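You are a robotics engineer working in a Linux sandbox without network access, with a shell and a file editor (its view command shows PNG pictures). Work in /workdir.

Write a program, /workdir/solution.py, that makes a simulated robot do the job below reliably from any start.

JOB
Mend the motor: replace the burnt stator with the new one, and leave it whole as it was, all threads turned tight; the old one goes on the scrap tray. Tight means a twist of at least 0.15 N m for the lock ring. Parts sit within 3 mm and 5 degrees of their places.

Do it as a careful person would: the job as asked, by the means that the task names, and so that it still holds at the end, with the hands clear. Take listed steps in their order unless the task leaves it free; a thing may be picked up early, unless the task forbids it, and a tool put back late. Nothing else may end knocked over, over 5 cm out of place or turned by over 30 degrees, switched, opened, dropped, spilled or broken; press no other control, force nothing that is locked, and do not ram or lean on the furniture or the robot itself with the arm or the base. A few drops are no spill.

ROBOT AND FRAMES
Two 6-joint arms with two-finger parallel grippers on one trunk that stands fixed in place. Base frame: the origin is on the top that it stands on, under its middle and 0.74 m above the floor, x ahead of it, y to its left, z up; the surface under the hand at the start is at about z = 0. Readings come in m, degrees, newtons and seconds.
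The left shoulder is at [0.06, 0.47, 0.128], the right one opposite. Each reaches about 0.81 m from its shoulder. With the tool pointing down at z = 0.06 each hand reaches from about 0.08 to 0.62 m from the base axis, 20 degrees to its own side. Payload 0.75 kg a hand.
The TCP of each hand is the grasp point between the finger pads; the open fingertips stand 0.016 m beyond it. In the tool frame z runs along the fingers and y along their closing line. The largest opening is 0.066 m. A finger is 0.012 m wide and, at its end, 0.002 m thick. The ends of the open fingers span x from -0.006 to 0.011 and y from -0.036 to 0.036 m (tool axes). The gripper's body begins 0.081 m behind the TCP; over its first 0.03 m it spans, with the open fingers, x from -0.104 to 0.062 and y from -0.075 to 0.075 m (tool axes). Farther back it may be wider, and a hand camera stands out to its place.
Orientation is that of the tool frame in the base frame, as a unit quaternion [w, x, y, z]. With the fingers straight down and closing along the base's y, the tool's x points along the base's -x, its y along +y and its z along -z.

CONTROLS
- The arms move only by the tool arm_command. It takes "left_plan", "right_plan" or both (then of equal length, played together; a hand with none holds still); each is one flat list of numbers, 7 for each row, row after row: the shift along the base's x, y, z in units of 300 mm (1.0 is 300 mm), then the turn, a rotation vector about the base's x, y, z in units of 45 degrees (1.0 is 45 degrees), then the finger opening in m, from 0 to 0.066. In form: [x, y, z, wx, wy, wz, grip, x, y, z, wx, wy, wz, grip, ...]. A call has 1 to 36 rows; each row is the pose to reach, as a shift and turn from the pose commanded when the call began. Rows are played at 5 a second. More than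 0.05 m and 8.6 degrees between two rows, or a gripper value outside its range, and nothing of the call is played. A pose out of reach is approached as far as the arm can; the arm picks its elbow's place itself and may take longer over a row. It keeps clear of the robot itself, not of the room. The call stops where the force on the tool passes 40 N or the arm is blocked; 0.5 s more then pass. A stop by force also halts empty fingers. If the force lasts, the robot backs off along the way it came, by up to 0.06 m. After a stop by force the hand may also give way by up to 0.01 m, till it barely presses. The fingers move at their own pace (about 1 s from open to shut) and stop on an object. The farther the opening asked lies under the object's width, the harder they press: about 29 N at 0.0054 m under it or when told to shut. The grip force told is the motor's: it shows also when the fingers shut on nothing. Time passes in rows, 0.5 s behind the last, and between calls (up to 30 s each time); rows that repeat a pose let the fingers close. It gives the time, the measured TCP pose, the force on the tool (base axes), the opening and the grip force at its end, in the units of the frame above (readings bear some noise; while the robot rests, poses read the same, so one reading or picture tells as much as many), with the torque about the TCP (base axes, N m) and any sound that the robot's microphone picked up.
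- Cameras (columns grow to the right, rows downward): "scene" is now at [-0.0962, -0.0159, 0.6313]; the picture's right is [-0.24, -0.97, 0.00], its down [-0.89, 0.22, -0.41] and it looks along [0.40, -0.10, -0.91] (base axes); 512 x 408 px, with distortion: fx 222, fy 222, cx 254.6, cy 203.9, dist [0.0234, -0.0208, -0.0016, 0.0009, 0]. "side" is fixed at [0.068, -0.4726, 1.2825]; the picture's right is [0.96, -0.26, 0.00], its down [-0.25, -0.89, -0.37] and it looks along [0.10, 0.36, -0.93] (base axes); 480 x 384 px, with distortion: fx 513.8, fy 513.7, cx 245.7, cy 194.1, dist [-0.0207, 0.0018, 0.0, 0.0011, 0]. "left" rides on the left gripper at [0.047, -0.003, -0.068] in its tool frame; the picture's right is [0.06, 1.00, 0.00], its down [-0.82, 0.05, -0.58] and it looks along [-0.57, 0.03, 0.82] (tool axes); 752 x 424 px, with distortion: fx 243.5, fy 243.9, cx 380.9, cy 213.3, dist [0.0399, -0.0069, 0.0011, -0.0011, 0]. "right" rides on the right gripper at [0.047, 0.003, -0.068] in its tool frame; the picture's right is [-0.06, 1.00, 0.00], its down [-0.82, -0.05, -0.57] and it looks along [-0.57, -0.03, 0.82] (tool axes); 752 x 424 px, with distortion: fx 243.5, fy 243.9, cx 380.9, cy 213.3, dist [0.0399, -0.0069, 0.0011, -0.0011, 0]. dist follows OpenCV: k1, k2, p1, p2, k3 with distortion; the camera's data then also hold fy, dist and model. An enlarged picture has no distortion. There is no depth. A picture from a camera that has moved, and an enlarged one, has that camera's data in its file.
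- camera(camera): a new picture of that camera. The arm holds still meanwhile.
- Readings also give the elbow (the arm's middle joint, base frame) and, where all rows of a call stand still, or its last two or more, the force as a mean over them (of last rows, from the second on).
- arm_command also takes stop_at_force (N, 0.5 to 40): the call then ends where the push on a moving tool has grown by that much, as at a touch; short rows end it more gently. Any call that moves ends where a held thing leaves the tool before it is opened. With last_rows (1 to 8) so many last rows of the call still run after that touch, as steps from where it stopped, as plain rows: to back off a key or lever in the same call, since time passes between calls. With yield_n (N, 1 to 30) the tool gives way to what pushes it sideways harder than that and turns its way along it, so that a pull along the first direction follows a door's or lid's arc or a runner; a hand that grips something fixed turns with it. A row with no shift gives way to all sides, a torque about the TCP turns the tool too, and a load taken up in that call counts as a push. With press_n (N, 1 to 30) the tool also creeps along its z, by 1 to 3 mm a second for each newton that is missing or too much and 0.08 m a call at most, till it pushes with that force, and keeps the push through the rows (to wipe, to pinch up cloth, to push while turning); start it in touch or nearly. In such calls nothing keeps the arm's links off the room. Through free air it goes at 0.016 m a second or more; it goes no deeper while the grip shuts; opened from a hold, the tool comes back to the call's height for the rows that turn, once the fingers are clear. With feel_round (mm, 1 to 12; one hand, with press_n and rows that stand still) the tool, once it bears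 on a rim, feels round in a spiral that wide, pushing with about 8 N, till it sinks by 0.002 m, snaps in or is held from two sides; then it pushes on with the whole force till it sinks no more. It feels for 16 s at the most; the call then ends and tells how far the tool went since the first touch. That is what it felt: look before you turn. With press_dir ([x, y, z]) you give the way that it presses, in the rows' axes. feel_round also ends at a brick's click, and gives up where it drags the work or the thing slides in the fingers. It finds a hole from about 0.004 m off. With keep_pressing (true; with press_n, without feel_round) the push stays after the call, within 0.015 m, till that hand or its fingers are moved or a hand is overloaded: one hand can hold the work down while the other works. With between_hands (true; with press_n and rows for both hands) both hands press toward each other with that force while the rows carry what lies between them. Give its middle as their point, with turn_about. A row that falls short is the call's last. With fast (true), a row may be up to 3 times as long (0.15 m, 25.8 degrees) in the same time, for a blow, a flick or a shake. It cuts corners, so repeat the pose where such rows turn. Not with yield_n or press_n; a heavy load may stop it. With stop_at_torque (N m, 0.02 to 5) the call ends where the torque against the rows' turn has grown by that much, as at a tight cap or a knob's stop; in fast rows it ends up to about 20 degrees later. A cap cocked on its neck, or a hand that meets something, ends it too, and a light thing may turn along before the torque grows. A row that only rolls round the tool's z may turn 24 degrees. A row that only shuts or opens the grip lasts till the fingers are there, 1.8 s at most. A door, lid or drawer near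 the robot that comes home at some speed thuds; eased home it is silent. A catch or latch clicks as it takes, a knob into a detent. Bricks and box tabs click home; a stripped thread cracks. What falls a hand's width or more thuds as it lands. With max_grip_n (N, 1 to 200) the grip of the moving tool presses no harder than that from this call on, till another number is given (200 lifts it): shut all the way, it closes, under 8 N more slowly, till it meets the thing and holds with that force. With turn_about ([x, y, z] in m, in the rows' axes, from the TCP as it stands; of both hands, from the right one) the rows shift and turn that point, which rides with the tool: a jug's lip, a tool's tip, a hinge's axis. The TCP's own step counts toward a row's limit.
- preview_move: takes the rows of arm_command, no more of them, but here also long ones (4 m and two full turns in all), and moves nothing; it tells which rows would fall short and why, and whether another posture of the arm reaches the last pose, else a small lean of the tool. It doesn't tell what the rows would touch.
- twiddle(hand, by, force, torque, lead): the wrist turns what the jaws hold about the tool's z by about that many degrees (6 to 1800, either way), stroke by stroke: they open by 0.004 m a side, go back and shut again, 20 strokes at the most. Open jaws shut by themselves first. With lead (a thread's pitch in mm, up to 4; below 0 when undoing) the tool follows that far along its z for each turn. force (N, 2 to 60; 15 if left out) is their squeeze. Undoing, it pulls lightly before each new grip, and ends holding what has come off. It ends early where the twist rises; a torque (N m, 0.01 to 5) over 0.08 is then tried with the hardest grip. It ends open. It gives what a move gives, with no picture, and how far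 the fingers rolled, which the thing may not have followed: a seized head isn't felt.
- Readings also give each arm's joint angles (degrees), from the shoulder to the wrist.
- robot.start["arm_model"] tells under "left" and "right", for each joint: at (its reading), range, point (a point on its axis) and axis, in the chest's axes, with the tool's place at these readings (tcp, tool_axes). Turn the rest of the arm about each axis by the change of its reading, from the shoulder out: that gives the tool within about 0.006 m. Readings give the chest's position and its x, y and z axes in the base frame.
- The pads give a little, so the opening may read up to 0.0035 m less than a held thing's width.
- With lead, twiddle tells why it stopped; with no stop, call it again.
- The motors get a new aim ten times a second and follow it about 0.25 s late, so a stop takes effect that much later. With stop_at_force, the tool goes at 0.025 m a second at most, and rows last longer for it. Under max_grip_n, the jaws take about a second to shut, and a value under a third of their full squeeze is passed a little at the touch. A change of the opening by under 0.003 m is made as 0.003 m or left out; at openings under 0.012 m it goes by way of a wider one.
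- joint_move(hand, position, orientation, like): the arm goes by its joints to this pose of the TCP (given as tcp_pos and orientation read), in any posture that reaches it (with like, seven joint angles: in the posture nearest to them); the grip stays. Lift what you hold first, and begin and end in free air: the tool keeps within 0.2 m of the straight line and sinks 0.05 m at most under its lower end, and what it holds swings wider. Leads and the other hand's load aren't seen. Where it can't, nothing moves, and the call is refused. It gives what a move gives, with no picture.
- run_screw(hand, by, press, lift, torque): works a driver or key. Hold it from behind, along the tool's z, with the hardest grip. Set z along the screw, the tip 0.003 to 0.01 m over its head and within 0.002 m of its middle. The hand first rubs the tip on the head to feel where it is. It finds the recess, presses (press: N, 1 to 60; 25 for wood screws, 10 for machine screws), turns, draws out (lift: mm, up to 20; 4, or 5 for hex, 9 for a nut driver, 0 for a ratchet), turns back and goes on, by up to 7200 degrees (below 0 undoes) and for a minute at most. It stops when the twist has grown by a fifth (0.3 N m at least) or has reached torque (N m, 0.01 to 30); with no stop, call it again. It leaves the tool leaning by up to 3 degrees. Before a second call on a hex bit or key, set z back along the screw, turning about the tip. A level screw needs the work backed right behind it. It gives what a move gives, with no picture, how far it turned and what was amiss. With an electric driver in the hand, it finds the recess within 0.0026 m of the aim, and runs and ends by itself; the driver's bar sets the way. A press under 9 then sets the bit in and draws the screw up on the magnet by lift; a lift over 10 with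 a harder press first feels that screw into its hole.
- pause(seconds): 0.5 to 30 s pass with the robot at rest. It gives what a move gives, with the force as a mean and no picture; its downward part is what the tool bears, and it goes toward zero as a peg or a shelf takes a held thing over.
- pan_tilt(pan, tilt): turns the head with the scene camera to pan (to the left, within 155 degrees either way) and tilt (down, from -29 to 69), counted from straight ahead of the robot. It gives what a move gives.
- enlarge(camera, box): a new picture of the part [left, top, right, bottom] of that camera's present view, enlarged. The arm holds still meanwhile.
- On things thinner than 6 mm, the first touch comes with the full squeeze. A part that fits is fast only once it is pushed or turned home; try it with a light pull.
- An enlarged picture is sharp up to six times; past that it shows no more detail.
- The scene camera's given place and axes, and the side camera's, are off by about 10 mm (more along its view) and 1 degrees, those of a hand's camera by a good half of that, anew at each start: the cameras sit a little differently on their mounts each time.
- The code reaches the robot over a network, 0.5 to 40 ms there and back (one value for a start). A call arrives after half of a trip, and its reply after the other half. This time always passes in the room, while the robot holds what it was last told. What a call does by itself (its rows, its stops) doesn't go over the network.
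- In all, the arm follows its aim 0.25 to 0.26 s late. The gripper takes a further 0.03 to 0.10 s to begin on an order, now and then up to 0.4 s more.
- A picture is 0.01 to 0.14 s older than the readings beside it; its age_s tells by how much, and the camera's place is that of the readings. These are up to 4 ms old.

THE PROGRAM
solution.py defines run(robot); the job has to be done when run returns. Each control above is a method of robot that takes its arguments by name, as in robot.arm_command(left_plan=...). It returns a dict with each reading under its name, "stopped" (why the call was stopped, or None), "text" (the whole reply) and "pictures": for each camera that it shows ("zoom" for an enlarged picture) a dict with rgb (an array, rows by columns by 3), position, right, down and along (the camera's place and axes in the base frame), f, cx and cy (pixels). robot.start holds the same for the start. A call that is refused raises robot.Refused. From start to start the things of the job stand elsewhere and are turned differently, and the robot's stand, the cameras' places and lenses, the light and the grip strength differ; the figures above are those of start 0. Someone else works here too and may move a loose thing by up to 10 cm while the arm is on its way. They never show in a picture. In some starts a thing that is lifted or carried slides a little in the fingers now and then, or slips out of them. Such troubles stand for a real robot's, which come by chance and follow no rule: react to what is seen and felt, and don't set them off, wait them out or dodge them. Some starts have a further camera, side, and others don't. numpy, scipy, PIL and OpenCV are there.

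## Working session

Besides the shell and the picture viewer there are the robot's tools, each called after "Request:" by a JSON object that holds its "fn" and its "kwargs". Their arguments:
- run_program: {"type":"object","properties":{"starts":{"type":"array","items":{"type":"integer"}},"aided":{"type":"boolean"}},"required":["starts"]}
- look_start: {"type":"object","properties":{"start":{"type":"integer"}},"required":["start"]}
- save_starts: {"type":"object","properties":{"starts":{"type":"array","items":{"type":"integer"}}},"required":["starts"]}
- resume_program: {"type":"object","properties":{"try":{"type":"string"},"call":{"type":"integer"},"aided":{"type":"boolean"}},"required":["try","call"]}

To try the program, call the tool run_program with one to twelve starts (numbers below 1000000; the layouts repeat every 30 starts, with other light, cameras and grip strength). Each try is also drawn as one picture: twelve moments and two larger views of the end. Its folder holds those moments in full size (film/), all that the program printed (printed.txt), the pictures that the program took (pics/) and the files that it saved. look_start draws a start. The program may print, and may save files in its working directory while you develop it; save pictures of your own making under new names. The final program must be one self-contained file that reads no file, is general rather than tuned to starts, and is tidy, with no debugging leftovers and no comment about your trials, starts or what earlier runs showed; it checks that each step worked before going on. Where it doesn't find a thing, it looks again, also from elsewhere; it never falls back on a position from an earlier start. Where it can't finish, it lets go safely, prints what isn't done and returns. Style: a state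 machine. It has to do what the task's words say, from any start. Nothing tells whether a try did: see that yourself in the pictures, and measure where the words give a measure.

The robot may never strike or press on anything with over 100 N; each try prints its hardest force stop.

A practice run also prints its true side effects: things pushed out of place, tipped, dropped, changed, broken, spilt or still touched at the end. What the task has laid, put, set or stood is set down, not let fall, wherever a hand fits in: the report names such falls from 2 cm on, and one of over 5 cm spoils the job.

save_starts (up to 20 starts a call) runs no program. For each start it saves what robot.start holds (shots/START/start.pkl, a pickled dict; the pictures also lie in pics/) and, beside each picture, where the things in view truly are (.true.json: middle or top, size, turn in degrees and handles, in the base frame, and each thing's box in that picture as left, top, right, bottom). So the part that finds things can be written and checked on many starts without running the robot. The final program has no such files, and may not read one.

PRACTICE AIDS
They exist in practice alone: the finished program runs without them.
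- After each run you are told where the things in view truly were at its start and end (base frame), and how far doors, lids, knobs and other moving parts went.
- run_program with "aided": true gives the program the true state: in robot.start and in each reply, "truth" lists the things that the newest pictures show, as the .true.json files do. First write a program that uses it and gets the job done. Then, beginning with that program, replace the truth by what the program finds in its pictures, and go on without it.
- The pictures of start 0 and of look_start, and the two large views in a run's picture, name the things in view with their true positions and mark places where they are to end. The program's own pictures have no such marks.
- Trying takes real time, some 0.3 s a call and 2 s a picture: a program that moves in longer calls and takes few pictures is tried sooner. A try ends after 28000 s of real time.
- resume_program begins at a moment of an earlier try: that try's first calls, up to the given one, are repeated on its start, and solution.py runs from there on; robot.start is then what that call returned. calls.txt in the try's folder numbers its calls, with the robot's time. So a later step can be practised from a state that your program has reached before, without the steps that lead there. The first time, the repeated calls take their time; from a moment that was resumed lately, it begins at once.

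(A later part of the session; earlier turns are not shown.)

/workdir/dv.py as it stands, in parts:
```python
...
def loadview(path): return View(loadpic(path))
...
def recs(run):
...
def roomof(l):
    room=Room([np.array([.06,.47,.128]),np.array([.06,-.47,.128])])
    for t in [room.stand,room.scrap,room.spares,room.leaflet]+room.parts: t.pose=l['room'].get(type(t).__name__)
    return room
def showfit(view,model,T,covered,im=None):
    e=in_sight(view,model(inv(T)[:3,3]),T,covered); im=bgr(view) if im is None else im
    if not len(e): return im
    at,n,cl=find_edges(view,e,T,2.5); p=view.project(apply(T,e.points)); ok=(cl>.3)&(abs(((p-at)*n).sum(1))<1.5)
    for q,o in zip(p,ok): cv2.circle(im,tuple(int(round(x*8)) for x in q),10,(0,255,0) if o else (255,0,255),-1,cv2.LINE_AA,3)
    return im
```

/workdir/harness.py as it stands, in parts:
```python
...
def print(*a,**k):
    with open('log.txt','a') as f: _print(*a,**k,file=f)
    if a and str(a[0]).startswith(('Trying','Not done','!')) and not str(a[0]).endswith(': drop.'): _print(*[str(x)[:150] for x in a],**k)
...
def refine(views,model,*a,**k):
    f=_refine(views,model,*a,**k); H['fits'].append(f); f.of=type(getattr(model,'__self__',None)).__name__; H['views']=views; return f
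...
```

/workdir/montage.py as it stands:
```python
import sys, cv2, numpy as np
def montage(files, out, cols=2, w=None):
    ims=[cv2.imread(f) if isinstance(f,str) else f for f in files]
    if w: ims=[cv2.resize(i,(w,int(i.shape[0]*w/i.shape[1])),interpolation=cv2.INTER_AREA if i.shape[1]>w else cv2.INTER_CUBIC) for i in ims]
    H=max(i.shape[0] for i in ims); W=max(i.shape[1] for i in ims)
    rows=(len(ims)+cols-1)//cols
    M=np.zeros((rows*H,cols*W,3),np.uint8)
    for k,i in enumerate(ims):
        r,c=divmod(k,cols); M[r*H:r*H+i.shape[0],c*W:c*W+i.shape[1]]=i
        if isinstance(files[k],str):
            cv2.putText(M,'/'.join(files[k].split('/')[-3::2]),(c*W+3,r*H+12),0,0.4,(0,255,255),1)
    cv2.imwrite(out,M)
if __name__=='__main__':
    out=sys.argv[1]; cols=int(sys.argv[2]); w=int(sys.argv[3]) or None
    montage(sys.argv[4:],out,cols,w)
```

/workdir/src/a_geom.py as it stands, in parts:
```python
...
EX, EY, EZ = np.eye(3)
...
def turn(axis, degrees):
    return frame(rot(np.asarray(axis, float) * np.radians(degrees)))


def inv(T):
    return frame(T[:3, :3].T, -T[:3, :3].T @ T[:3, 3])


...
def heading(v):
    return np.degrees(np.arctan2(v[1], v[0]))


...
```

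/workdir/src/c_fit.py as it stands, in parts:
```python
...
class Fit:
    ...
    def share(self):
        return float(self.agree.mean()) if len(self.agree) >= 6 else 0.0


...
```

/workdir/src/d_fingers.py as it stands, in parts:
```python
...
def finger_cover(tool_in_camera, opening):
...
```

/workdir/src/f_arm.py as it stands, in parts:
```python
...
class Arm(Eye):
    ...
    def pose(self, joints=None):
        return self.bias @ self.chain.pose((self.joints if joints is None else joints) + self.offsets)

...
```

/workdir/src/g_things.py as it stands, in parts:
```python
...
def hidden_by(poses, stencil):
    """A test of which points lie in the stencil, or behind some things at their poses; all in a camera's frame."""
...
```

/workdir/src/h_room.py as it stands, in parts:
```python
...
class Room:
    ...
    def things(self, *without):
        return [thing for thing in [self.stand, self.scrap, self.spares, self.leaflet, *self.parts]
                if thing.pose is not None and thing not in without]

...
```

```bash
cd /workdir && sed -n 330,520p src/j_job.py; awk 'length>120{print FILENAME": "FNR": "length}' src/*.py
```

```text
                arm.feel(1, 5.0, 0.008)
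            if ring.place[2] > ring.thread_start + 0.003:
                return
            self.release(arm, 0.008)
        raise Trouble("the lock ring doesn't come off its thread")

    def screw_tight(self, arm):
        """Runs the ring down and goes on till the twist, less the wrist's own friction, is well above tight."""
        ring = self.room.ring
        self.approach(arm, ring)
        start, readings = arm.pose(), []
        for step in range(1, 6):
            arm.play(arm.solve([start @ turn(EZ, 3 * step)]) * 2, onward=step > 1)
            readings.append(arm.torque[2])
        friction, twists = np.mean(readings[1:]), [0.0, 0.0]
        for _ in range(9):
            self.grip_ring(arm, 150)
            start, angle, slow = arm.pose(), 0, 0
            while angle < 300 and slow < 16 and sorted(twists)[-2] < 0.24:
                step = 3 if slow else 10
                off = self.twist(arm, start, [-angle - step / 2, -angle - step], -0.0015)
                angle += step
                twists.append(arm.torque[2] - friction)
                slow = slow + 1 if max(twists[-7 if slow else -1:]) > 0.13 else 0
                if off > 0.0035:
                    break
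            self.release(arm, 0.008)
            if sorted(twists)[-2] >= 0.24 or sum(twist > 0.19 for twist in twists) >= 8:
                return
        raise Trouble(f"the lock ring took a twist of only {sorted(twists)[-2]:.2f} N m")


# ---------------------------------------------------------------- the job, as a state machine

class State(enum.Enum):
    SURVEY = "find the things"
    GUARD_OFF = "take the guard off"
    ROTOR_OFF = "pull the rotor off"
    RING_OFF = "unscrew the lock ring"
    SCRAP_STATOR = "put the burnt stator on the scrap tray"
    FIT_STATOR = "fit the new stator"
    RING_ON = "put the lock ring on"
    TIGHTEN = "turn the lock ring tight"
    ROTOR_ON = "push the rotor on"
    GUARD_ON = "push the guard on"
    WITHDRAW = "take the hands away"
    RECOVER = "get back to a safe pose"
    LET_GO = "let go"
    END = "end"


STEPS = list(State)[:list(State).index(State.RECOVER)]
FOLLOWING = {**dict(zip(STEPS, STEPS[1:])), State.WITHDRAW: State.END, State.LET_GO: State.END}
ATTEMPTS = 8


class Job(Worker):
    """Each state has the method of its name, which starts from wherever things are and checks its own result."""

    def __init__(self, robot):
        super().__init__(robot)
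        self.state = self.step = State.SURVEY
        self.trouble, self.attempts = None, 0

    def advance(self):
        """Carries out the present state and goes over to the next."""
        try:
            getattr(self, self.state.name.lower())()
        except (Trouble, ValueError, self.robot.Refused) as trouble:
            print(f"Trying to {self.state.value}: {trouble}.")
            self.trouble, self.attempts = trouble, self.attempts + 1
            self.state = State.RECOVER if self.attempts < ATTEMPTS else self.abandon()
        else:
            if self.state is self.step:
                self.step, self.attempts = FOLLOWING[self.step], 0
            self.state = self.step

    def abandon(self):
        """Gives up the present step and those after it. Gives the state to go on in."""
        if self.step is State.LET_GO:
            return State.END
        print("Not done: " + "; ".join(step.value for step in STEPS[STEPS.index(self.step):]) + ".")
        self.step, self.attempts = State.LET_GO, 0
        return State.RECOVER

    def survey(self):
        room, head = self.room, self.head
        for arm in self.arms:
            self.calibrate(arm)
        view = self.overview()
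        fit = self.sight.search(head, view, room.stand, *WHOLE_TABLE)
        if fit:
            head.error = inv(head.told) @ room.stand.pose @ inv(fit.pose)
        else:
            self.find(room.stand)
            view = self.overview()
        for part in (room.guard, room.rotor, room.ring, room.old):
            part.pose = room.seat(part)
        self.sight.note_turn(head, [view], room.rotor)
        room.rotor.home_yaw = room.rotor.yaw - room.stand.yaw
        for thing in (room.scrap, room.new):
            if not self.sight.search(head, view, thing, *WHOLE_TABLE):
                self.find(thing)
                view = self.overview()
            room.leaflet.pose = find_leaflet(view, head.camera(), room.obstacles(room.leaflet, robot=False))
        room.spares.pose = shift(*room.new.place * (1, 1, 0))
        room.table = table_outline(view, head.camera(), room.obstacles(room.leaflet, robot=False))

    def guard_off(self):
        self.put_by(self.take(self.room.guard))

    def rotor_off(self):
        self.put_by(self.take(self.room.rotor))

    def ring_off(self):
        ring = self.room.ring
        if self.on_thread(ring):
            self.unscrew(self.nearer_arm(ring.place))
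        self.put_by(self.take(ring))

    def scrap_stator(self):
        self.put_on_tray(self.take(self.room.old, self.room.best_drop))

    def refit(self, part, height):
        arm = self.take(part, self.room.best_seat)
        self.mount(arm)
        self.check_seat(arm, part, height)

    def fit_stator(self):
        self.refit(self.room.new, NewStator.seat)

    def ring_on(self):
        self.refit(self.room.ring, Ring.thread_start)

    def tighten(self):
        if not self.on_thread(self.room.ring):
            self.ring_on()
        arm = self.nearer_arm(self.room.stand.place)
        self.screw_tight(arm)
        self.check_seat(arm, self.room.ring, Ring.seat)

    def rotor_on(self):
        self.refit(self.room.rotor, Rotor.seat)

    def guard_on(self):
        self.refit(self.room.guard, Guard.seat)

    def withdraw(self):
        for arm in self.arms:
            self.rest(arm)

    def recover(self):
        """Frees the hands from what they may be caught on, and finds again what was lost."""
        lost = [self.trouble.thing] if isinstance(self.trouble, Lost) else []
        for arm in self.busy:
            arm.read(self.robot.pause(seconds=1.0))
            part = arm.held
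            if part and not arm.holds():
                arm.held, part.pose = None, upright(raised(part.pose, -part.place[2]))
                lost.append(part)
            if arm.held and self.room.on_stand(part):
                arm.relax()
                self.release(arm, 0.03)
            else:
                if not arm.held:
                    arm.set_grip(min(OPEN, max(arm.opening + 0.012, 0.035)))
                arm.move(raised(arm.pose(), 0.03 * (arm.tip()[2] < 0.2)), 0.01)
                if not arm.held:
                    arm.set_grip(OPEN)
        if self.step is not State.LET_GO:
            for thing in lost:
                self.find(thing)

    def let_go(self):
        """Sets down what the hands hold: at a free place or, if that keeps failing, right where it is."""
        for arm in self.arms:
            if arm.held:
                (self.put_by if self.attempts < ATTEMPTS / 2 else self.lower)(arm)
        self.withdraw()


def run(robot):
    job = Job(robot)
    while job.state is not State.END:
        job.advance()
```

```bash
cd /workdir && cat src/h_room.py; grep -n "GUARD_ON" -A60 runs/077_start6036/log.txt | head -120
```

```text
# ---------------------------------------------------------------- room to move

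# Solids are upright cylinders, given as rows (x, y, radius, low, high).
MARGIN = 0.03
SPARE = 0.014       # by how much the fingers open wider than a part
TRUNK = np.array([(0.0, 0.0, 0.055, 0.0, 0.02), (0.0, 0.0, 0.04, 0.0, 0.7)])
TABLE = np.array([(0.0, 0.0, 2.0, -0.1, 0.0)])


def placed(bulk, T):
    solids = np.array(bulk, float)
    foot = apply(T, solids[:, [0, 1, 3]])
    return np.c_[foot[:, :2], solids[:, 2], foot[:, 2], foot[:, 2] + solids[:, 4] - solids[:, 3]]


def hand_bulk(opening):
    """The fingers, the body, the camera and the wrist, in the tool's frame."""
    fingers = [(x, side * (opening / 2 + 0.001 + min(0.45 * back, 0.025)), TIP[2] - back)
               for back in (0, 0.012, 0.025, 0.04, 0.06, 0.08) for side in (-1, 1)
               for x in (0.006 + 0.19 * back, -0.001 - 0.36 * back)]
    body = [(x, y, -0.081) for x in np.linspace(-0.104, 0.062, 7) for y in np.linspace(-0.075, 0.075, 7)]
    camera = [(x, y, -0.055) for x in (0.03, 0.07) for y in (-0.022, 0.022)]
    wrist = [(x, y, z) for x in (-0.04, 0.04) for y in (-0.04, 0.04) for z in (-0.14, -0.2)]
    return np.array([(x, y, 0.002, z, z + 0.05) for x, y, z in fingers + body + camera + wrist])


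def gaps(movers, solids):
    """For each mover and solid: the gap sideways, and how far the mover is above and below the solid."""
    a, b = movers[:, None], solids[None]
    return (np.hypot(a[..., 0] - b[..., 0], a[..., 1] - b[..., 1]) - a[..., 2] - b[..., 2],
            a[..., 3] - b[..., 4], b[..., 3] - a[..., 4])


def clearance(movers, solids):
    return float(np.max(gaps(movers, solids), 0).min(initial=1.0))


def rise(movers, solids, berth=MARGIN):
    """By how much movers have to be raised to pass over the solids that they don't give a berth."""
    beside, above, _ = gaps(movers, solids)
    return float(np.where(beside < berth, MARGIN - above, 0).max(initial=0.0))


def nearby(solids, place, distance):
    return solids[np.hypot(*(solids[:, :2] - place[:2]).T) - solids[:, 2] < distance]


def upright(T):
    return shift(*T[:3, 3]) @ turn(EZ, heading(T[:3, 0]))


def levelled(T):
    """The pose of a lying part, rolled about its axis till its x axis is level."""
    across = unit(np.cross(EZ, T[:3, 2]))
    return frame(np.column_stack([across, np.cross(T[:3, 2], across), T[:3, 2]]), T[:3, 3])


def alike(a, b):
    """Whether two poses of the tool put the fingers in about the same places."""
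    return (np.linalg.norm(apply(a, TIP) - apply(b, TIP)) < 0.012
            and abs(a[:3, 1] @ b[:3, 1]) > 0.94 and a[:3, 2] @ b[:3, 2] > 0.96)


class Room:
    """Where things are believed to be, and the choices of grasps, places and ways that follow from it."""

    def __init__(self, shoulders):
        self.stand, self.scrap, self.spares, self.leaflet = Stand(), ScrapTray(), SparesTray(), Leaflet()
        self.guard, self.rotor, self.ring, self.old, self.new = Guard(), Rotor(), Ring(), OldStator(), NewStator()
        self.parts = [self.guard, self.rotor, self.ring, self.old, self.new]
        self.bases = np.array([(x, y, 0.1, 0, 0.17) for x, y, _ in shoulders])
        self.table = np.zeros((0, 3))       # the outline of the free table
        self.shunned = []                   # places where putting something by has failed

    def things(self, *without):
        return [thing for thing in [self.stand, self.scrap, self.spares, self.leaflet, *self.parts]
                if thing.pose is not None and thing not in without]

    def walls(self):
        """What is too high to pass over: the robot's trunk, and the wall right behind the leaflet."""
        back = 0.6 if self.leaflet.pose is None else self.leaflet.place[0] + 0.2
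        return np.vstack([TRUNK, (back + 10, 0, 10, 0, 2)])

    def groups(self, *without, robot=True):
        return [placed(thing.bulk, thing.pose) for thing in self.things(*without)] + [self.walls(), self.bases] * robot

    def obstacles(self, *without, robot=True):
        return np.concatenate([np.zeros((0, 5))] + self.groups(*without, robot=robot))

    def seat(self, part, turns=0):
        return self.stand.pose @ shift(0, 0, part.seat) @ turn(EZ, part.home_yaw + turns * part.repeat)

    def on_stand(self, part):
        if part.pose is None:
            return False
        off, highest = part.place - self.stand.place, part.entry + (0.003 if part.cocked else -0.002)
        return np.hypot(*off[:2]) < 0.006 and part.seat - 0.008 < off[2] < highest

    def centre(self, part):
        """Notes that a part is on the stand's axis, where it can't be lower than its seat."""
        part.pose[:3, 3] = (*self.stand.place[:2], max(part.place[2], part.seat))

    def move_stand(self, pose):
        """Notes a new pose of the stand, and of all that is on it."""
        for part in list(filter(self.on_stand, self.parts)):
            part.pose = pose @ inv(self.stand.pose) @ part.pose
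        self.stand.pose = pose

    def strain(self, arm, part, tool, groups, width=0.0):
        """How awkward it is to work on a part with the tool at a pose: little reach or room, much roll or lean."""
        hand = placed(hand_bulk(max(width, part.width) + SPARE), tool)
        reach = min(arm.reach(tool), arm.reach(raised(tool, part.lift)))
        room = [clearance(hand, nearby(solids, tool[:3, 3], 0.2)) for solids in groups]
        return (np.exp(-np.maximum([reach] + room, -0.1) / 0.01).sum() + 0.03 * (arm.roll(tool) / 90) ** 2
                + np.interp(lean(tool @ DOWN), (0, 38, 180), (0, 0.038, 20)) + 10 * tool[2, 1] ** 2 * (not part.lies))

    def best_seat(self, arm, part, hold):
        """The strain of the best turn at which to mount a part that is held so, and the part's pose then."""
        groups = self.groups(self.stand, *self.parts)
        seats = [self.seat(part, turns) for turns in range(360 // part.repeat)]
        return best((self.strain(arm, part, seat @ inv(hold), groups) + 0.02 * (turns > 0), seat)
                    for turns, seat in enumerate(seats))

    def best_drop(self, arm, part, hold):
        """The strain of the best turn at which to lay a part that is held so on the scrap tray, and its pose then."""
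        groups = self.groups(part)
        poses = [shift(*self.scrap.place + self.scrap.floor * EZ) @ turn(EZ, yaw) for yaw in range(0, 360, 15)]
        return best((self.strain(arm, part, pose @ inv(hold), groups), pose) for pose in poses)

    def best_grasp(self, arm, part, then=None):
        """The strain of the best grasp for a part where it is, and that grasp; then: what is to be done with it."""
        groups = self.groups(part)
        if self.on_stand(part):
            groups = self.groups(self.stand, *filter(self.on_stand, self.parts))
        later = {way: then(arm, part, part.hold(way.side, way.tilt))[0] if then else 0.0 for way in part.grasps()}
        if part.cocked or not self.on_stand(part):
            detours = {way: min(later.values()) + (4 if way.width > part.width else 1) for way in part.makeshifts()}
            later = detours if part.lies else detours | later
        return best((self.strain(arm, part, way.tool(part.pose), groups, way.width) + cost
                     + 5 * any(alike(way.tool(part.pose), tool) for tool in part.missed), way)
                    for way, cost in later.items())

    def best_arm(self, arms, part, then=None):
        """The arm that takes a part with more ease and then does something with it, or else puts it by."""
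        def strain(arm):
            cost, way = self.best_grasp(arm, part, then)
            return cost if then else cost + self.parking(arm, part, part.hold(way.side, way.tilt))[0]

        return min(arms, key=strain)

    def reserved(self, *without):
        """The room that a hand will need over the trays and over the parts that are put by."""
        spots = [(self.scrap.place, 0.01)] + [(part.place, part.grip) for part in self.parts
                                              if part not in without and not self.on_stand(part)]
        return np.array([solid for (x, y, _), height in spots
                         for solid in ((x, y, 0.045, 0, 0.3), (x, y, 0.105, height + 0.09, 0.3))])

    def parking(self, arm, part, hold, stance=np.eye(4)):
        """The strain of putting by a part that is held so at the roomiest place on the table, and its pose then."""
        solids, kept, hand = self.obstacles(part), self.reserved(part), hand_bulk(part.width + SPARE)
        footprint = max(np.hypot(x, y) + radius for x, y, radius, low, _ in part.bulk if low == 0)
        side, slanted, choices = yaw_of(stance @ inv(hold)), lean(DOWN @ hold) > SLANT, []
        regrasps = part.lying_grasps() if lean(stance) > 50 else [part.grasp(other) for other in part.sides]
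        least, widest = (-0.008, 150) if slanted else (0.002, 90)

        def leeway(tool):
            reach = min(arm.reach(tool), arm.reach(raised(tool, 0.05)))
            return min(clearance(placed(hand, tool), near), reach + 0.015)

        for way in -np.sign(arm.chain.shoulder[1]) * np.arange(-24, 76, 3):
            for radius in np.arange(0.24, 0.52, 0.02):
                place = arm.chain.shoulder * (1, 1, 0) + radius * toward(way)
                near = nearby(solids, place, 0.2)
                edge = cv2.pointPolygonTest(self.table[:, :2].astype(np.float32), place[:2].tolist(), True) - footprint
                if min(edge, clearance(placed(part.bulk[:1], shift(*place)), near)) < 0:
                    continue
                rolls = []
                for roll in range(-widest, widest + 1, 30):
                    pose = shift(*place) @ turn(EZ, way + roll - side) @ stance
                    room = min(edge, clearance(placed(part.bulk, pose), np.concatenate([near, kept])),
                               leeway(pose @ inv(hold)))
                    if room > least and slanted:
                        room = min(room, max(leeway(other.tool(pose)) for other in regrasps))
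                    if room > least:
                        rolls.append((2 * np.exp(-room / 0.015) + 0.0005 * abs(roll)
                                      + sum(np.linalg.norm(place - other) < 0.07 for other in self.shunned)
                                      + 0.2 * np.linalg.norm(place - self.stand.place), pose))
                choices += sorted(rolls, key=lambda choice: choice[0])[:1]
        distinct, start = [], raised(part.pose, 0.02) @ inv(hold)
        for cost, pose in sorted(choices, key=lambda choice: choice[0]):
            if len(distinct) < 8 and all(np.linalg.norm((pose - other)[:3, 3]) > 0.05 for _, other in distinct):
                distinct.append((cost + self.way(arm, start, raised(pose, MARGIN) @ inv(hold), part, hold)[0], pose))
        return best(distinct + [(np.inf, None)])

    def way(self, arm, start, goal, part, hold):
        """The strain and the poses of a way for the hand, and a part that it may hold, over and round everything.

        A way that begins or ends close to the tall leaflet only has to lead away from it, not over it.
        """
        foot, hand = arm.chain.shoulder * (1, 1, 0), hand_bulk(part.width if part else OPEN)
        solids = np.concatenate([self.obstacles(part, self.leaflet, robot=False), self.bases, TABLE])
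        sheet = self.obstacles(*self.things(self.leaflet), robot=False)

        def moving(T):
            return np.concatenate([placed(hand, T)] + ([placed(part.bulk, T @ hold)] if part else []))

        berths = [(clearance(moving(T), sheet) - 0.003, T[:3, 3]) for T in (start, goal)]
        shares = np.linspace(0, 1, len(arm.line(start, goal, 0.02)) + 1)
        ends = [T[:3, 3] - foot for T in (start, goal)]
        (first, way0), (last, way1) = ((np.hypot(*end[:2]), heading(end)) for end in ends)
        routes = [((0, 1), (first, last), (way0, way1))]
        if len(shares) > 8:
            routes += [((0, 0.25, 0.75, 1), (first, radius, radius, last),
                        (way0, way0 + cut * (way1 - way0), way1 - cut * (way1 - way0), way1))
                       for radius in np.arange(0.25, 0.47, 0.03) for cut in (0, 0.25)]
        plans, straight = [], arm.between(start, goal, shares)
        for knots, radii, ways in routes:
            track = zip(straight, np.interp(shares, knots, radii), np.interp(shares, knots, ways))
            poses = [frame(T[:3, :3], foot + radius * toward(way) + T[2, 3] * EZ) for T, radius, way in track]
            heights, crowding = [], 0.0
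            for T in poses:
                movers, place = moving(T), T[:3, 3]
                berth = min(MARGIN, *(gap + 0.15 * np.hypot(*(place - end)[:2]) for gap, end in berths))
                heights.append(place[2] + max(rise(movers, nearby(solids, place, 0.22)),
                                              rise(movers, nearby(sheet, place, 0.22), berth)))
                crowding = max(crowding, 0.02 - clearance(movers, self.walls()))
            heights = ndimage.maximum_filter1d(heights, 3)
            heights = np.minimum(np.maximum.accumulate(heights), np.maximum.accumulate(heights[::-1])[::-1])
            poses = [raised(T, height - T[2, 3]) for T, height in zip(poses, heights)]
            short = max(0.0, 0.005 - min(arm.reach(T) for T in poses))
            detour = np.abs(np.diff(radii)).sum()
            plans.append((heights.max() + heights.mean() + 0.2 * detour + 30 * (short + crowding), poses))
        return best(plans)
173:== GUARD_ON call 630 t=799.2 real 1300s cpu 78s
174-  [634] fly: miss [-2.   2.2 -3.6] r tip=[ 380.4 -539.5  179.8] roll=-0 lean=[-0.5  0. ] F=[-6.3  1.1 -3.6] w=0.0656
175-  [636] search: right True 0.91/33 shown 0.74 wire guard [ 374.9 -539.2   -1.2] yaw -57.4 moved [-3.5 -2.   0.6]
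176-  [640] locate: True 0.90/34 shown 0.55 wire guard [ 374.9 -538.5   -1. ] yaw -102.4 moved [0.1 0.7 0.1]
177-  [643] grip: 45 tilt 0 w 0.024 hold [ 0.3 -0.7 -0.7] r tip=[ 375.6 -538.4  126.3] roll=-45 lean=[0.8 0.1] F=[-2.7  1.3  0.6] w=0.0232 part=[ 374.9 -538.5   -1. ] lean 0.0 yaw -102.4
178-  [646] fly: miss [-0.2 -4.1 -0.3] r tip=[ 205.5 -105.1  264.6] roll=-34 lean=[1. 0.] F=[-4.5 -7.5 -8. ] w=0.0232 part=[ 205.5 -105.3  137.3] lean 0.3 yaw -11.0
179-  [647] hold: 0.43 [ 0.1 -1.6  0.3] [ 1.  -0.5 -0. ] r tip=[ 205.5 -105.1  264.6] roll=-34 lean=[1. 0.] F=[-4.5 -7.5 -8. ] w=0.0232 part=[ 206.3 -106.7  137. ] lean 0.9 yaw -11.0
180-  [648] hold: 0.40 [-0.   0.1 -0.1] [-0.  0. -0.] r tip=[ 205.5 -105.1  264.6] roll=-34 lean=[1. 0.] F=[-4.5 -7.5 -8. ] w=0.0232 part=[ 206.3 -106.6  137.2] lean 0.9 yaw -10.9
181-  [648] stand: 0.86/56 corr [-1.4  0.3 -0.8] [0.5 0.4 0.2] thrust stand [ 205.5 -109.9   -0. ] yaw -11.0
182-  [651] hold: 0.50 [-0.1 -0.1  0. ] [ 0.  -0.1  0.1] r tip=[ 207.2 -112.7  161.2] roll=-33 lean=[1.4 0.4] F=[1.  2.9 1.2] w=0.0232 part=[ 206.9 -114.    33.7] lean 0.5 yaw -11.4
183-  [652] hold: 0.46 [ 0.2  0.4 -0.2] [-0.1  0.1 -0.1] r tip=[ 207.2 -112.7  161.2] roll=-33 lean=[1.4 0.4] F=[1.  2.9 1.2] w=0.0232 part=[ 206.6 -113.8   33.9] lean 0.3 yaw -11.3
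184-  [652] stand: 0.95/56 corr [-0.3 -1.2  0.5] [ 0.1  0.2 -0.1] thrust stand [ 205.5 -109.9   -0. ] yaw -11.0
185-  [656] hold: 0.50 [ 0.1 -0.1  0.2] [ 0.  -0.   0.1] r tip=[ 207.3 -109.7  157.4] roll=-33 lean=[2.1 0.2] F=[1.5 2.  0.2] w=0.0232 part=[ 206.1 -109.4   29.9] lean 0.6 yaw -11.0
186-  [657] hold: 0.47 [-0.   0.2 -0.2] [-0.1  0.  -0.1] r tip=[ 207.3 -109.7  157.4] roll=-33 lean=[2.1 0.2] F=[1.5 2.  0.2] w=0.0232 part=[ 206.  -109.2   30.1] lean 0.6 yaw -10.9
187-  [657] stand: 0.93/56 corr [-0.1 -0.5  0.1] [ 0.1 -0.2  0.1] thrust stand [ 205.5 -109.9   -0. ] yaw -11.0
188-  [667] enter: True (-0.1,0.6,4.8)1 (-0.5,-0.1,2.5)1 (0.1,-0.1,-0.4)1 (0.4,0.6,-0.7)1 (1.2,-1.2,-1.9)1 (-0.3,-0.4,-1.9)0 (-0.3,-0.3,-2.0)0 (-0.4,-0.5,-2.3)0 (0.6,0.9,-3.6)1 (-0.1,-0.4,-5.0)0
189-  [692] feel: True 18.7:0 16.5:1 15.0:0 14.1:4 13.7:5 12.9:10 12.8:11 12.4:15 2.5:1 1.0:3 0.1:7 -0.2:8 -0.2:14 -0.1:15 -0.2:16 -0.1:16 -0.3:19 -0.2:19 -0.2:19 -0.4:24 -0.7:24 -2.6:25 -3.1:27 -3.3:30 -3.4:36
190-  [695] release: r tip=[ 207.3 -109.1  124.4] roll=-33 lean=[ 3.7 -1.9] F=[-0.4 -0.2 -3.1] w=0.0236 part=[ 207.9 -103.2   -2.8] lean 3.2 yaw -10.9
191-Trying to push the guard on: the wire guard wasn't heard to snap home.
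192-== RECOVER call 695 t=877.5 real 1433s cpu 91s
193:== GUARD_ON call 699 t=882.6 real 1437s cpu 91s
194-  [702] fly: miss [ 0.5 -0.3 -2.1] r tip=[ 204.9 -109.6  192.1] roll=-33 lean=[ 0.1 -0.2] F=[-2.4 -7.4 -3. ] w=0.0656
195-  [703] stand: 0.82/2 corr [ 0.1  0.5 -0.2] [-0.1  0.1 -0. ] thrust stand [ 205.5 -109.9   -0. ] yaw -11.0
196-  [707] stand: 0.89/2 corr [-0.  -0.2  0.1] [-0.  -0.1 -0.1] thrust stand [ 205.5 -109.9   -0. ] yaw -11.0
197-  [707] locate: True 0.92/34 shown 0.58 wire guard [ 206.1 -109.4    0.1] yaw -55.9 moved [  0.6   0.5 -11.9]
198-  [711] grip: 45 tilt 0 w 0.024 hold [-0.   0.4 -0.4] r tip=[ 206.  -109.8  127.7] roll=-79 lean=[0.1 0.3] F=[-1.9 -3.3 -0.2] w=0.0232 part=[ 206.1 -109.4    0.1] lean 0.0 yaw -55.9
199-  [713] fly: miss [-1.3 -0.8  1.4] r tip=[ 207.  -109.5  263.2] roll=-34 lean=[0.1 0.5] F=[-2.1 -7.  -7. ] w=0.0232 part=[ 206.4 -109.4  135.6] lean 0.2 yaw -11.4
200-  [715] hold: 0.85 [ 0.7 -0.  -0.2] [0.  0.3 0.2] r tip=[ 207.  -109.5  263.2] roll=-34 lean=[0.1 0.5] F=[-2.1 -7.  -7. ] w=0.0232 part=[ 206.5 -110.   135.6] lean 0.2 yaw -11.4
201-  [715] stand: 0.90/6 corr [0.3 0.4 0.3] [0.  0.1 0. ] thrust stand [ 205.5 -109.9   -0. ] yaw -11.0
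202-  [719] hold: 0.86 [ 0.1  0.1 -0.1] [-0.1  0.1 -0. ] r tip=[ 202.7 -112.4  162.7] roll=-34 lean=[0.2 0.3] F=[1.6 1.4 0.7] w=0.0232 part=[ 203.  -112.1   35.1] lean 0.3 yaw -10.7
203-  [719] stand: 0.93/6 corr [-0.5 -0.9  0.1] [ 0.1 -0.1  0.1] thrust stand [ 205.5 -109.9   -0. ] yaw -11.0
204-  [724] hold: 0.86 [-0.1  0.1 -0.1] [-0. -0. -0.] r tip=[ 205.1 -109.9  159.2] roll=-34 lean=[0.5 0.1] F=[-2.6 -4.6 -2.8] w=0.0232 part=[ 205.5 -108.8   31.6] lean 0.6 yaw -10.9
205-  [724] stand: 0.92/6 corr [ 0.2  0.1 -0.1] [-0.  0. -0.] thrust stand [ 205.5 -109.9   -0. ] yaw -11.0
206-  [732] enter: True (-0.9,0.4,6.9)0 (0.5,-0.3,6.0)-1 (-1.2,0.1,3.9)0 (0.1,-1.1,2.3)0 (-0.5,-0.1,-0.1)-1 (0.2,0.4,-2.6)-0 (0.7,-0.1,-3.8)1 (0.5,-0.2,-6.4)1
207-      [741] heard: snap 'snap'
208-  [741] feel: True 16.9:1 15.1:2 13.3:3 13.1:8 13.0:10 12.5:12 12.5:15 12.6:14 12.4:16
209-  [744] release: r tip=[ 205.6 -109.7  139.5] roll=-34 lean=[ 1.3 -0.6] F=[ -3.7  -5.  -11.6] w=0.0232 part=[ 206.2 -106.2   12. ] lean 1.7 yaw -11.1
210-  [746] stand: 0.94/2 corr [-0.2  0.2  0.1] [-0.1  0.  -0. ] thrust stand [ 205.5 -109.9   -0. ] yaw -11.0
211-  [746] locate: True 0.92/1 shown 0.64 wire guard [ 205.5 -109.9   12.1] yaw -11.0 moved [0.  0.  0.1]
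212-== WITHDRAW call 746 t=924.9 real 1520s cpu 93s
213-  [748] fly: miss [-3.7  4.6 -6.7] r tip=[ 373.8 -474.5  256.7] roll=1 lean=[-0.  -0.6] F=[6.4 0.6 2.7] w=0.0382
214-!== END call 748 t=931.1 real 1528s cpu 94s
215-  believed thrust stand [ 205.5 -109.9   -0. ] yaw -11.0
216-  believed scrap tray [ 264.3 -313.6   -0. ] yaw 4.0
217-  believed spares tray [354.9 206.3   0. ] yaw 0.0
218-  believed leaflet [ 390. -160.    0.] yaw -3.0
219-  believed wire guard [ 205.5 -109.9   12.1] yaw -11.0
220-  believed rotor [ 205.5 -109.9   60. ] yaw 79.0
221-  believed lock ring [ 205.5 -109.9   77.2] yaw -56.1
222-  believed burnt stator [ 264.  -314.4    4. ] yaw -44.7
223-  believed new stator [ 205.5 -109.9   62.8] yaw -10.6
```

```bash
cd /workdir && cat dv.py; cat t_x.py | head -60; ls runs/077_start6036 | head; sed -n 630,645p runs/077_start6036/calls.txt | cut -c1-200; cat src/c_fit.py
```

```text
import json, pickle, glob, sys, os
import numpy as np, cv2
np.set_printoptions(precision=4, suppress=True, linewidth=170)
for f in sorted(glob.glob('/workdir/src/*.py')):
    exec(compile(open(f).read(),f,'exec'))
from montage import montage
def loadpic(path):
    d=json.load(open(path[:-4]+'.json')); d['rgb']=cv2.imread(path)[...,::-1].copy(); return d
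def loadview(path): return View(loadpic(path))
def quatT(p,q): return frame(Rotation.from_quat([q[1],q[2],q[3],q[0]]).as_matrix(),p)
def bgr(v): return np.ascontiguousarray(v.rgb[...,::-1]).astype(np.uint8)
def crop(v,box,k=4,grid=10):
    x0,y0,x1,y1=box; im=cv2.resize(bgr(v)[y0:y1,x0:x1],None,fx=k,fy=k,interpolation=cv2.INTER_CUBIC)
    for x in range(-(-x0//grid)*grid,x1,grid): cv2.putText(im,str(x),(int((x-x0+.5)*k),10),0,0.3,(0,0,255)); cv2.line(im,(int((x-x0+.5)*k),0),(int((x-x0+.5)*k),5),(0,0,255))
    for y in range(-(-y0//grid)*grid,y1,grid): cv2.putText(im,str(y),(6,int((y-y0+.5)*k)),0,0.3,(0,0,255)); cv2.line(im,(0,int((y-y0+.5)*k)),(5,int((y-y0+.5)*k)),(0,0,255))
    return im
def overlay(view, edges, T, im=None, k=1, col=(255,0,255), covered=None):
    if im is None: im=cv2.resize(bgr(view),None,fx=k,fy=k,interpolation=cv2.INTER_CUBIC)
    edges=in_sight(view,edges,T,covered)
    if len(edges):
        for p in view.project(apply(T,edges.points)):
            cv2.circle(im,tuple(int(round(((x+.5)*k-.5)*8)) for x in p),10,col,-1,cv2.LINE_AA,3)
    return im
from scipy.optimize import least_squares
def bundle(obs, make, p0, free, rounds=(5,3,3), verbose=True):
    """obs: list of dict(views,T,cov); make(p)->model(eye)."""
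    p=dict(p0)
    for reach in rounds:
        data=[]
        for o in obs:
            eye=inv(o['T'])[:3,3]; mk=o.get('make',make)
            e=mk(p)(eye); e.idx=np.arange(len(e))
            for v in o['views']:
                part=in_sight(v,e,o['T'],o.get('cov'))
                if len(part)==0: continue
                at,n,cl=find_edges(v,part,o['T'],max(2.5,reach*.001*v.focal[0]))
                data.append((o,eye,v,part.idx,at,n,cl,len(e),part.colour))
        def res(pp,Ts):
            out=[]
            for o,eye,v,idx,at,n,cl,N,_ in data:
                e=o.get('make',make)(pp)(eye)
                if len(e)!=N: out.append(None); continue
                out.append(((v.project(apply(Ts[id(o)],e.points[idx]))-at)*n).sum(1))
            return out
        Ts={id(o):o['T'] for o in obs}
        r0=res(p,Ts); off=np.cumsum([0]+[len(r) for r in r0]); J=np.zeros((off[-1],len(free)+6*len(obs)))
        for k,name in enumerate(free):
            pp=dict(p); pp[name]+=1e-7
            for i,r in enumerate(res(pp,Ts)):
                if r is not None: J[off[i]:off[i+1],k]=(r-r0[i])/1e-7
        oi={id(o):i for i,o in enumerate(obs)}
        for k in range(6):
            for i,r in enumerate(res(p,{a:nudge(T,1e-6*np.eye(6)[k]) for a,T in Ts.items()})):
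                J[off[i]:off[i+1],len(free)+6*oi[id(data[i][0])]+k]=(r-r0[i])/1e-6
        r=np.concatenate(r0); cl=np.concatenate([d[6] for d in data]); x=np.zeros(J.shape[1])
        reg=np.r_[np.full(len(free),1/.003**2),np.concatenate([1/np.array(o.get('sig',[.02]*3+[.1]*3))**2 for o in obs])]
        for s in (3,2,1.2,.8,.8):
            w=cl/(1+((r+J@x)/s)**2)**2
            H=J.T@(J*w[:,None])+np.diag(reg); x=-np.linalg.solve(H,J.T@(w*r))
        for k,name in enumerate(free): p[name]+=x[k]
        for i,o in enumerate(obs): o['T']=nudge(o['T'],x[len(free)+6*i:][:6])
    sd=np.sqrt(np.diag(np.linalg.inv(H))); rr=r+J@x; names=np.concatenate([d[8] for d in data])
    if verbose:
        print({n:f'{p[n]*1000:.2f}+-{sd[k]*1000:.2f}' for k,n in enumerate(free)})
        print({str(n):(round(float(((np.abs(rr)<1.5)&(cl>.3))[names==n].mean()),2),round(float(np.median(np.abs(rr[names==n]))),2)) for n in np.unique(names)})
    return p
def loadlog(run):
    L=pickle.load(open(run+'/log.pkl','rb')); fs=[f for f in sorted(glob.glob(run+'/pics/*.png')) if '/000_' not in f]
    assert len(fs)==len(L),(len(fs),len(L))
    for l,f in zip(L,fs): l['view']=loadview(f); l['file']=f
    return L
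def loadrec(run):
    L=pickle.load(open(run+'/rec.pkl','rb'))
    for l in L:
        vs=[]
        for d in l['views']:
            v=View.__new__(View); v.__dict__=dict(d); v.rgb=d['rgb'].astype(np.float32); v.height,v.width=v.rgb.shape[:2]; v.maps={}; vs.append(v)
        l['views']=vs
    return L
class _U(pickle.Unpickler):
    def persistent_load(s,p): return None if p=='robot' else globals()[p]
Chain.length=.606
def loadjob(run,tag='*'): return _U(open(sorted(glob.glob(f'{run}/job_{tag}*.pkl'))[0],'rb')).load()[0]
def truth(i): return {t['name']:t for t in json.load(open(f'shots/{i%30}/pics/000_scene.true.json'))['things'] if 'centre' in t}
def recs(run):
    L=pickle.load(open(run+'/rec.pkl','rb')); fs=[f for f in sorted(glob.glob(run+'/pics/*.png'),key=lambda f:int(f.split('/')[-1].split('_')[0])) if '/000_' not in f]
    cs=[(int(l.split()[0]),l.split()[3]) for l in open(run+'/calls.txt') if l[0].isdigit() and l.split()[3] in ('camera','enlarge')]
    cs=cs[-len(fs):]
    for l in L:
        k=max(i for i,(c,_) in enumerate(cs) if c<=l['call']); j=k
        while cs[j][1]!='camera': j-=1
        l['files']=[fs[j]]+([fs[k]] if k>j else [])
    return L
def roomof(l):
    room=Room([np.array([.06,.47,.128]),np.array([.06,-.47,.128])])
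    for t in [room.stand,room.scrap,room.spares,room.leaflet]+room.parts: t.pose=l['room'].get(type(t).__name__)
    return room
def showfit(view,model,T,covered,im=None):
    e=in_sight(view,model(inv(T)[:3,3]),T,covered); im=bgr(view) if im is None else im
    if not len(e): return im
    at,n,cl=find_edges(view,e,T,2.5); p=view.project(apply(T,e.points)); ok=(cl>.3)&(abs(((p-at)*n).sum(1))<1.5)
    for q,o in zip(p,ok): cv2.circle(im,tuple(int(round(x*8)) for x in q),10,(0,255,0) if o else (255,0,255),-1,cv2.LINE_AA,3)
    return im
from dv import *
ims=[]
def bright(view,T):
    front = 0.0055 * unit(inv(T)[:3, 3] * (1, 1, 0))
    top=view.project(apply(T, front + np.array([0.081, 0.082, 0.083])[:, None] * EZ))
    face=view.project(apply(T,circle(.0043,TUBE_TOP,'',12).points))
    disc=view.project(apply(T,circle(.021,.055,'',24).points))
    f=lambda p:-view.sample(view.map('dark'),p)
    return f(top).mean()/np.percentile(f(disc),75), np.median(f(face))/np.percentile(f(disc),75)
def test(run,l,name):
    room=roomof(l); part=getattr(room,name); views=[loadview(f) for f in l['files']]
    cam=l['cam']; top=apply(room.stand.pose,TUBE_TOP*EZ)
    poses={o:inv(cam)@o.pose for o in room.things(part) if o.solids}
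    hid=hidden_by(poses,finger_cover(l['tic'],l['opening']))
    fit=align(views,cam,part,top,part.perches(),[.003]*3+[10]*3,hid); P=cam@fit.pose; part.pose=P
    print(run,l['call'],name,'share %.2f shown %.2f'%(fit.share(),fit.shown),'d %.1f'%np.linalg.norm((P[:3,3]-top)*1000),'lean %.0f'%lean(P),room.on_stand(part),np.round(bright(views[-1],inv(cam)@room.stand.pose),2))
    ims.append(cv2.resize(showfit(views[-1],part.model,fit.pose,hid),(376,212)))
test('runs/070_start6001',[l for l in recs('runs/070_start6001') if l['call']==232][-1],'old')
for run in sorted(glob.glob('runs/077*')):
    for l in recs(run):
        if l['tag']=='bare' or l['tag']=='perched' and l['thing']=='OldStator': test(run,l,'old')
ims+= [0*ims[0]]*(-len(ims)%4)
cv2.imwrite('v/a.png',np.vstack([np.hstack(ims[i:i+4]) for i in range(0,len(ims),4)]))
calls.txt
film
film.png
job_185_SCRAP_STATOR.pkl
job_199_RECOVER.pkl
job_212_SCRAP_STATOR.pkl
job_21_GUARD_OFF.pkl
job_281_FIT_STATOR.pkl
job_352_RING_ON.pkl
job_405_TIGHTEN.pkl
630 799.3 s enlarge
631 801.0 s arm_command
632 802.1 s arm_command
633 806.1 s arm_command
634 809.8 s arm_command
635 809.9 s camera
636 810.2 s enlarge
637 812.6 s arm_command
638 813.8 s arm_command
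639 813.8 s camera
640 813.8 s enlarge
641 817.1 s arm_command
642 818.2 s arm_command
643 819.6 s arm_command
644 820.9 s arm_command
645 825.4 s arm_command

# ---------------------------------------------------------------- fitting a model's edges to pictures

class Edges:
    """Points on a model's edges: place, direction, the way to the inside, and the inside's colour.

    The colour "any" takes an edge of any colours; "wire" is the middle line of a wire of some radius.
    """

    def __init__(self, points=(), along=(), inward=(), colour=""):
        self.points = np.asarray(points, float).reshape(-1, 3)
        self.along = np.broadcast_to(np.asarray(along, float).reshape(-1, 3), self.points.shape)
        self.inward = np.broadcast_to(np.asarray(inward, float).reshape(-1, 3), self.points.shape)
        self.colour = np.full(len(self.points), colour, "U10")
        self.radius = np.zeros(len(self.points))

    def __len__(self):
        return len(self.points)

    def __add__(self, other):
        both = Edges()
        both.__dict__ = {k: np.concatenate([v, other.__dict__[k]]) for k, v in self.__dict__.items()}
        return both

    def __getitem__(self, keep):
        part = Edges()
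        part.__dict__ = {k: v[keep] for k, v in self.__dict__.items()}
        return part

    def seen(self, view, T):
        """Pixels of the points and the picture's normals there, which point to the inside."""
        at = view.project(apply(T, self.points))
        tangent = unit(view.project(apply(T, self.points + 1e-4 * self.along)) - at)
        normal = tangent[:, ::-1] * (1, -1)
        side = ((view.project(apply(T, self.points + 1e-4 * self.inward)) - at) * normal).sum(1)
        return at, normal * np.where(side < 0, -1, 1)[:, None]


def line(a, b, inward, colour, count):
    a, b = np.asarray(a, float), np.asarray(b, float)
    return Edges(a + (np.arange(count)[:, None] + 0.5) / count * (b - a), unit(b - a), inward, colour)


def circle(radius, z, colour, count=36, middle=(0, 0)):
    angle = (np.arange(count) + 0.5) * 2 * np.pi / count
    out = np.stack([np.cos(angle), np.sin(angle), 0 * angle], 1)
    return Edges(radius * out + (middle[0], middle[1], z), np.cross(EZ, out), -out, colour)


def wire(edges, radius):
    edges.radius[:] = radius
    return edges


def outline(eye, radius, low, high, colour, count, middle=(0, 0), bevel=0.0):
    """The silhouette of an upright cylinder as seen from the eye."""
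    foot = np.array([middle[0], middle[1], 0.0])
    off = (eye - foot) * (1, 1, 0)
    edges = Edges()
    for z, sign in ((high, 1), (low, -1)):
        rim = circle(radius - bevel, z - sign * bevel, colour, count, middle)
        sight = unit(eye - rim.points)
        normal = unit(np.cross(rim.along, sight))
        normal *= np.sign((normal * (sign * EZ - rim.inward)).sum(1))[:, None]
        faces_eye = (-rim.inward * sight).sum(1) > 0
        rim.points = rim.points + bevel * normal
        edges += rim[faces_eye != ((eye[2] - z) * sign > 0)]
    if np.linalg.norm(off) > 1.05 * radius:
        half = np.degrees(np.arccos(radius / np.linalg.norm(off)))
        for sign in (1, -1):
            out = toward(heading(off) + sign * half)
            steps = max(2, int(count * (high - low) / (8 * radius)))
            edges += line(foot + radius * out + (low + bevel) * EZ, foot + radius * out + (high - bevel) * EZ,
                          -out, colour, steps)
    return edges


def behind(eye, points, solids):
    """Which points are hidden from the eye. Solids: (x, y, radius, low, high) or (lowest corner, highest corner)."""
    hidden = np.zeros(len(points), bool)
    way = eye - points
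    way[np.abs(way) < 1e-9] = 1e-9
    start = 0.0012 / np.linalg.norm(way, axis=1)
    for solid in solids:
        if len(solid) == 2:
            ends = (np.asarray(solid, float)[:, None] - points) / way
            enter, leave = ends.min(0).max(1), ends.max(0).min(1)
        else:
            x, y, radius, low, high = solid
            ends = (np.array([[low], [high]]) - points[:, 2]) / way[:, 2]
            off = points[:, :2] - (x, y)
            a, b = (way[:, :2] ** 2).sum(1), (off * way[:, :2]).sum(1)
            root = np.sqrt(np.maximum(b * b - a * ((off ** 2).sum(1) - radius ** 2), 0))
            enter, leave = np.maximum(ends.min(0), (-b - root) / a), np.minimum(ends.max(0), (root - b) / a)
        hidden |= np.minimum(leave, 1) > np.maximum(enter, start) + 1e-6
    return hidden


def profile(view, image, at, normal, offsets):
    """The picture along each point's normal, smoothed a little along the edge."""
    spots, side = at[:, None] + offsets[..., None] * normal[:, None], normal[:, None, ::-1] * (1, -1)
    return sum(view.sample(image, spots + k * side) for k in (-1.5, 0, 1.5)) / 3


def edge_response(view, colour, at, normal, offsets):
    """How much the picture, at offsets along each point's normal, looks like an edge with that colour inside."""
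    image = view.map(colour.lstrip("-"))
    change = profile(view, image, at, normal, offsets + 1) - profile(view, image, at, normal, offsets - 1)
    return np.linalg.norm(change, axis=2) if colour == "any" else -change if colour[0] == "-" else change


def find_edges(view, edges, T, reach):
    """For each point: the pixel where the nearest clear edge was found, the normal, and how clear it is."""
    at, normal = edges.seen(view, T)
    offsets = np.arange(-np.ceil(reach), np.ceil(reach) + 0.1, 0.5)
    response, wires = np.zeros((len(edges), len(offsets))), edges.colour == "wire"
    for colour in np.unique(edges.colour[~wires]):
        these = edges.colour == colour
        response[these] = edge_response(view, colour, at[these], normal[these], offsets)
    if wires.any():
        half = np.maximum(edges.radius * view.focal[0] / apply(T, edges.points)[:, 2], 1.3)[wires, None]
        sides = [edge_response(view, "any", at[wires], normal[wires], offsets + k * half) for k in (-1, 1)]
        response[wires] = np.sqrt(sides[0] * sides[1])
    peak = (response[:, 1:-1] >= response[:, :-2]) & (response[:, 1:-1] > response[:, 2:])
    merit = np.sqrt(np.maximum(response[:, 1:-1], 0)) * peak * np.exp(-0.5 * (offsets[1:-1] / reach) ** 2)
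    chosen = merit.argmax(1) + 1
    clear = np.clip((response[np.arange(len(edges)), chosen] - 0.03) / 0.07, 0, 1) * (merit.max(1) > 0)
    at = at + offsets[chosen, None] * normal
    return at + (edge_middle(view, at, normal) * ~wires)[:, None] * normal, normal, clear


def edge_middle(view, at, normal):
    """How far along the normal the raw colour is half way from one side's to the other's."""
    steps = np.arange(-3, 3.1, 0.5)
    colours = profile(view, view.rgb, at, normal, steps)
    change = colours[:, -3:].mean(1) - colours[:, :3].mean(1)
    slope = np.maximum(((colours[:, 2:] - colours[:, :-2]) * change[:, None]).sum(2), 0) ** 2 + 1e-6
    return (slope * steps[1:-1]).sum(1) / slope.sum(1)


def nudge(T, step):
    return T @ frame(rot(step[3:]), step[:3])


def in_sight(view, edges, T, covered):
    points = apply(T, edges.points)
    pixels = view.project(points)
    keep = view.inside(pixels, 4) & (points[:, 2] > 0.02)
    return edges[keep & ~covered(points) if covered else keep]


class Fit:
    """A model's pose in the camera's frame, how much of its edges is in sight, and which of those agree."""

    def __init__(self, pose, shown, agree):
        self.pose, self.shown, self.agree = pose, shown, agree

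    def share(self):
        return float(self.agree.mean()) if len(self.agree) >= 6 else 0.0


def refine(views, model, guess, slack, reaches, covered=None, prior=None):
    """Moves a model (a function of the eye's place) from a guess onto its edges in views from one camera place.

    slack: how far the prior pose may be off along and about the model's axes (m, degrees).
    reaches: how far to search in each round, as an angle in thousandths of a radian.
    """
    prior, T = guess if prior is None else prior, guess
    stiffness = 1 / np.concatenate([slack[:3], np.radians(slack[3:])]) ** 2
    shown, agree = 0.0, []
    for reach in reaches:
        edges, found = model(inv(T)[:3, 3]), []
        for view in views:
            part = in_sight(view, edges, T, covered)
            if len(part):
                pixels = float(np.clip(reach * 0.001 * view.focal[0], 2.5, 60))
                found.append((view, part, pixels) + find_edges(view, part, T, pixels))
        if not found:
            break

        def misses(pose):
            return np.concatenate([((view.project(apply(pose, part.points)) - at) * normal).sum(1)
                                   for view, part, _, at, normal, _ in found])

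        clear = np.concatenate([item[5] for item in found])
        limit = np.concatenate([np.full(len(item[1]), item[2]) for item in found])
        trust = np.concatenate([np.where((item[1].colour == "any") & (reach > 7), 0.05, 1) for item in found])
        for narrowing in (1.0, 0.7, 0.5, 0.35):
            miss = misses(T)
            J = np.stack([(misses(nudge(T, 1e-5 * e)) - miss) / 1e-5 for e in np.eye(6)], 1)
            weight = trust * clear / (1 + (miss / np.maximum(0.5 * limit * narrowing, 0.7)) ** 2) ** 2
            away = inv(prior) @ T
            normal_matrix = J.T @ (J * weight[:, None]) + np.diag(stiffness)
            pull = J.T @ (weight * miss) + stiffness * np.concatenate([away[:3, 3], rotvec(away)])
            T = nudge(T, -np.linalg.solve(normal_matrix, pull))
        shown = max(len(item[1]) for item in found) / len(edges)
        agree = (clear > 0.3) & (np.abs(misses(T)) < 1.5)
    return Fit(T, shown, agree)


def best_shift(view, model, T, span, covered=None):
    """Slides a model across the picture by up to span (an angle in radians); gives the best pose and its score."""
    edges = in_sight(view, model(inv(T)[:3, 3]), T, covered)
    if len(edges) < 8:
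        return T, 0.0
    at, normal = edges.seen(view, T)
    size = span * view.focal[0]
    shrink = max(1.0, size / 30)
    grid = np.stack(np.meshgrid(*[np.arange(-size, size + 1, shrink)] * 2), -1).reshape(-1, 2)
    score = np.zeros(len(grid))
    for colour in np.unique(edges.colour):
        if colour in ("any", "wire"):
            continue
        these = edges.colour == colour
        image = cv2.GaussianBlur(view.map(colour.lstrip("-")), (0, 0), shrink) * (-1 if colour[0] == "-" else 1)
        spots, across = at[these] + grid[:, None], 2 * shrink * normal[these]
        score += np.clip(view.sample(image, spots + across) - view.sample(image, spots - across), -0.1, 0.3).sum(1)
    middle = apply(T, edges.points).mean(0)
    target = view.rays(view.project(middle) + grid[score.argmax()]) * middle[2]
    return shift(*(target - middle)) @ T, float(score.max() / len(edges))
```

```bash
cd /workdir && cat > t_x.py <<'EOF'
from dv import *
run='runs/077_start6036'
L=recs(run)
ims=[]
for l in L:
    if 634<=l['call']<=641:
        print({k:(v if not isinstance(v,(np.ndarray,dict,list)) else '..') for k,v in l.items()})
l=[l for l in L if l['call']==640][-1]
s=[l for l in L if l['call']==636][-1]
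room=roomof(l); part=room.guard; views=[loadview(f) for f in l['files']]
cam=l['cam']
poses={o:inv(cam)@o.pose for o in room.things(part) if o.solids}
hid=hidden_by(poses,finger_cover(l['tic'],l['opening']))
print(part.pose, part.yaw)
for dy in (0,45):
    guess=inv(cam)@part.pose@turn(EZ,dy); slack=[0.01, 0.01, 0.005, 1, 1, 5]
    fit=refine(views,part.model,guess,slack,[20,12,8,5,4],hid)
    print(dy,fit.share(),fit.shown,heading((cam@fit.pose)[:3,0]),(cam@fit.pose)[:3,3])
    ims.append(np.hstack([showfit(v,part.model,fit.pose,hid) if v.rgb.shape[:2]==(424,752) else cv2.resize(showfit(v,part.model,fit.pose,hid),(752,424)) for v in views]))
cv2.imwrite('v/a.png',np.vstack(ims))
EOF
python3 t_x.py
```

```text
{'tag': 'search', 'call': 636, 'hand': 'right', 'thing': 'Guard', 'pre': '..', 'pose': '..', 'cam': '..', 'tic': '..', 'opening': 0.0656, 'room': '..', 'files': '..'}
{'tag': 'locate', 'call': 640, 'hand': 'right', 'thing': 'Guard', 'pre': '..', 'pose': '..', 'cam': '..', 'tic': '..', 'opening': 0.0376, 'room': '..', 'files': '..'}
[[-0.2142  0.9768  0.      0.3749]
 [-0.9768 -0.2142  0.     -0.5385]
 [ 0.      0.      1.     -0.001 ]
 [ 0.      0.      0.      1.    ]] -102.3703672190032
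0 0.8957871396895787 0.5547619047619048 -102.3726723158606 [ 0.375  -0.5385 -0.001 ]
45 0.9036777583187391 0.6976190476190476 -57.38680823585844 [ 0.3749 -0.5385 -0.001 ]
```

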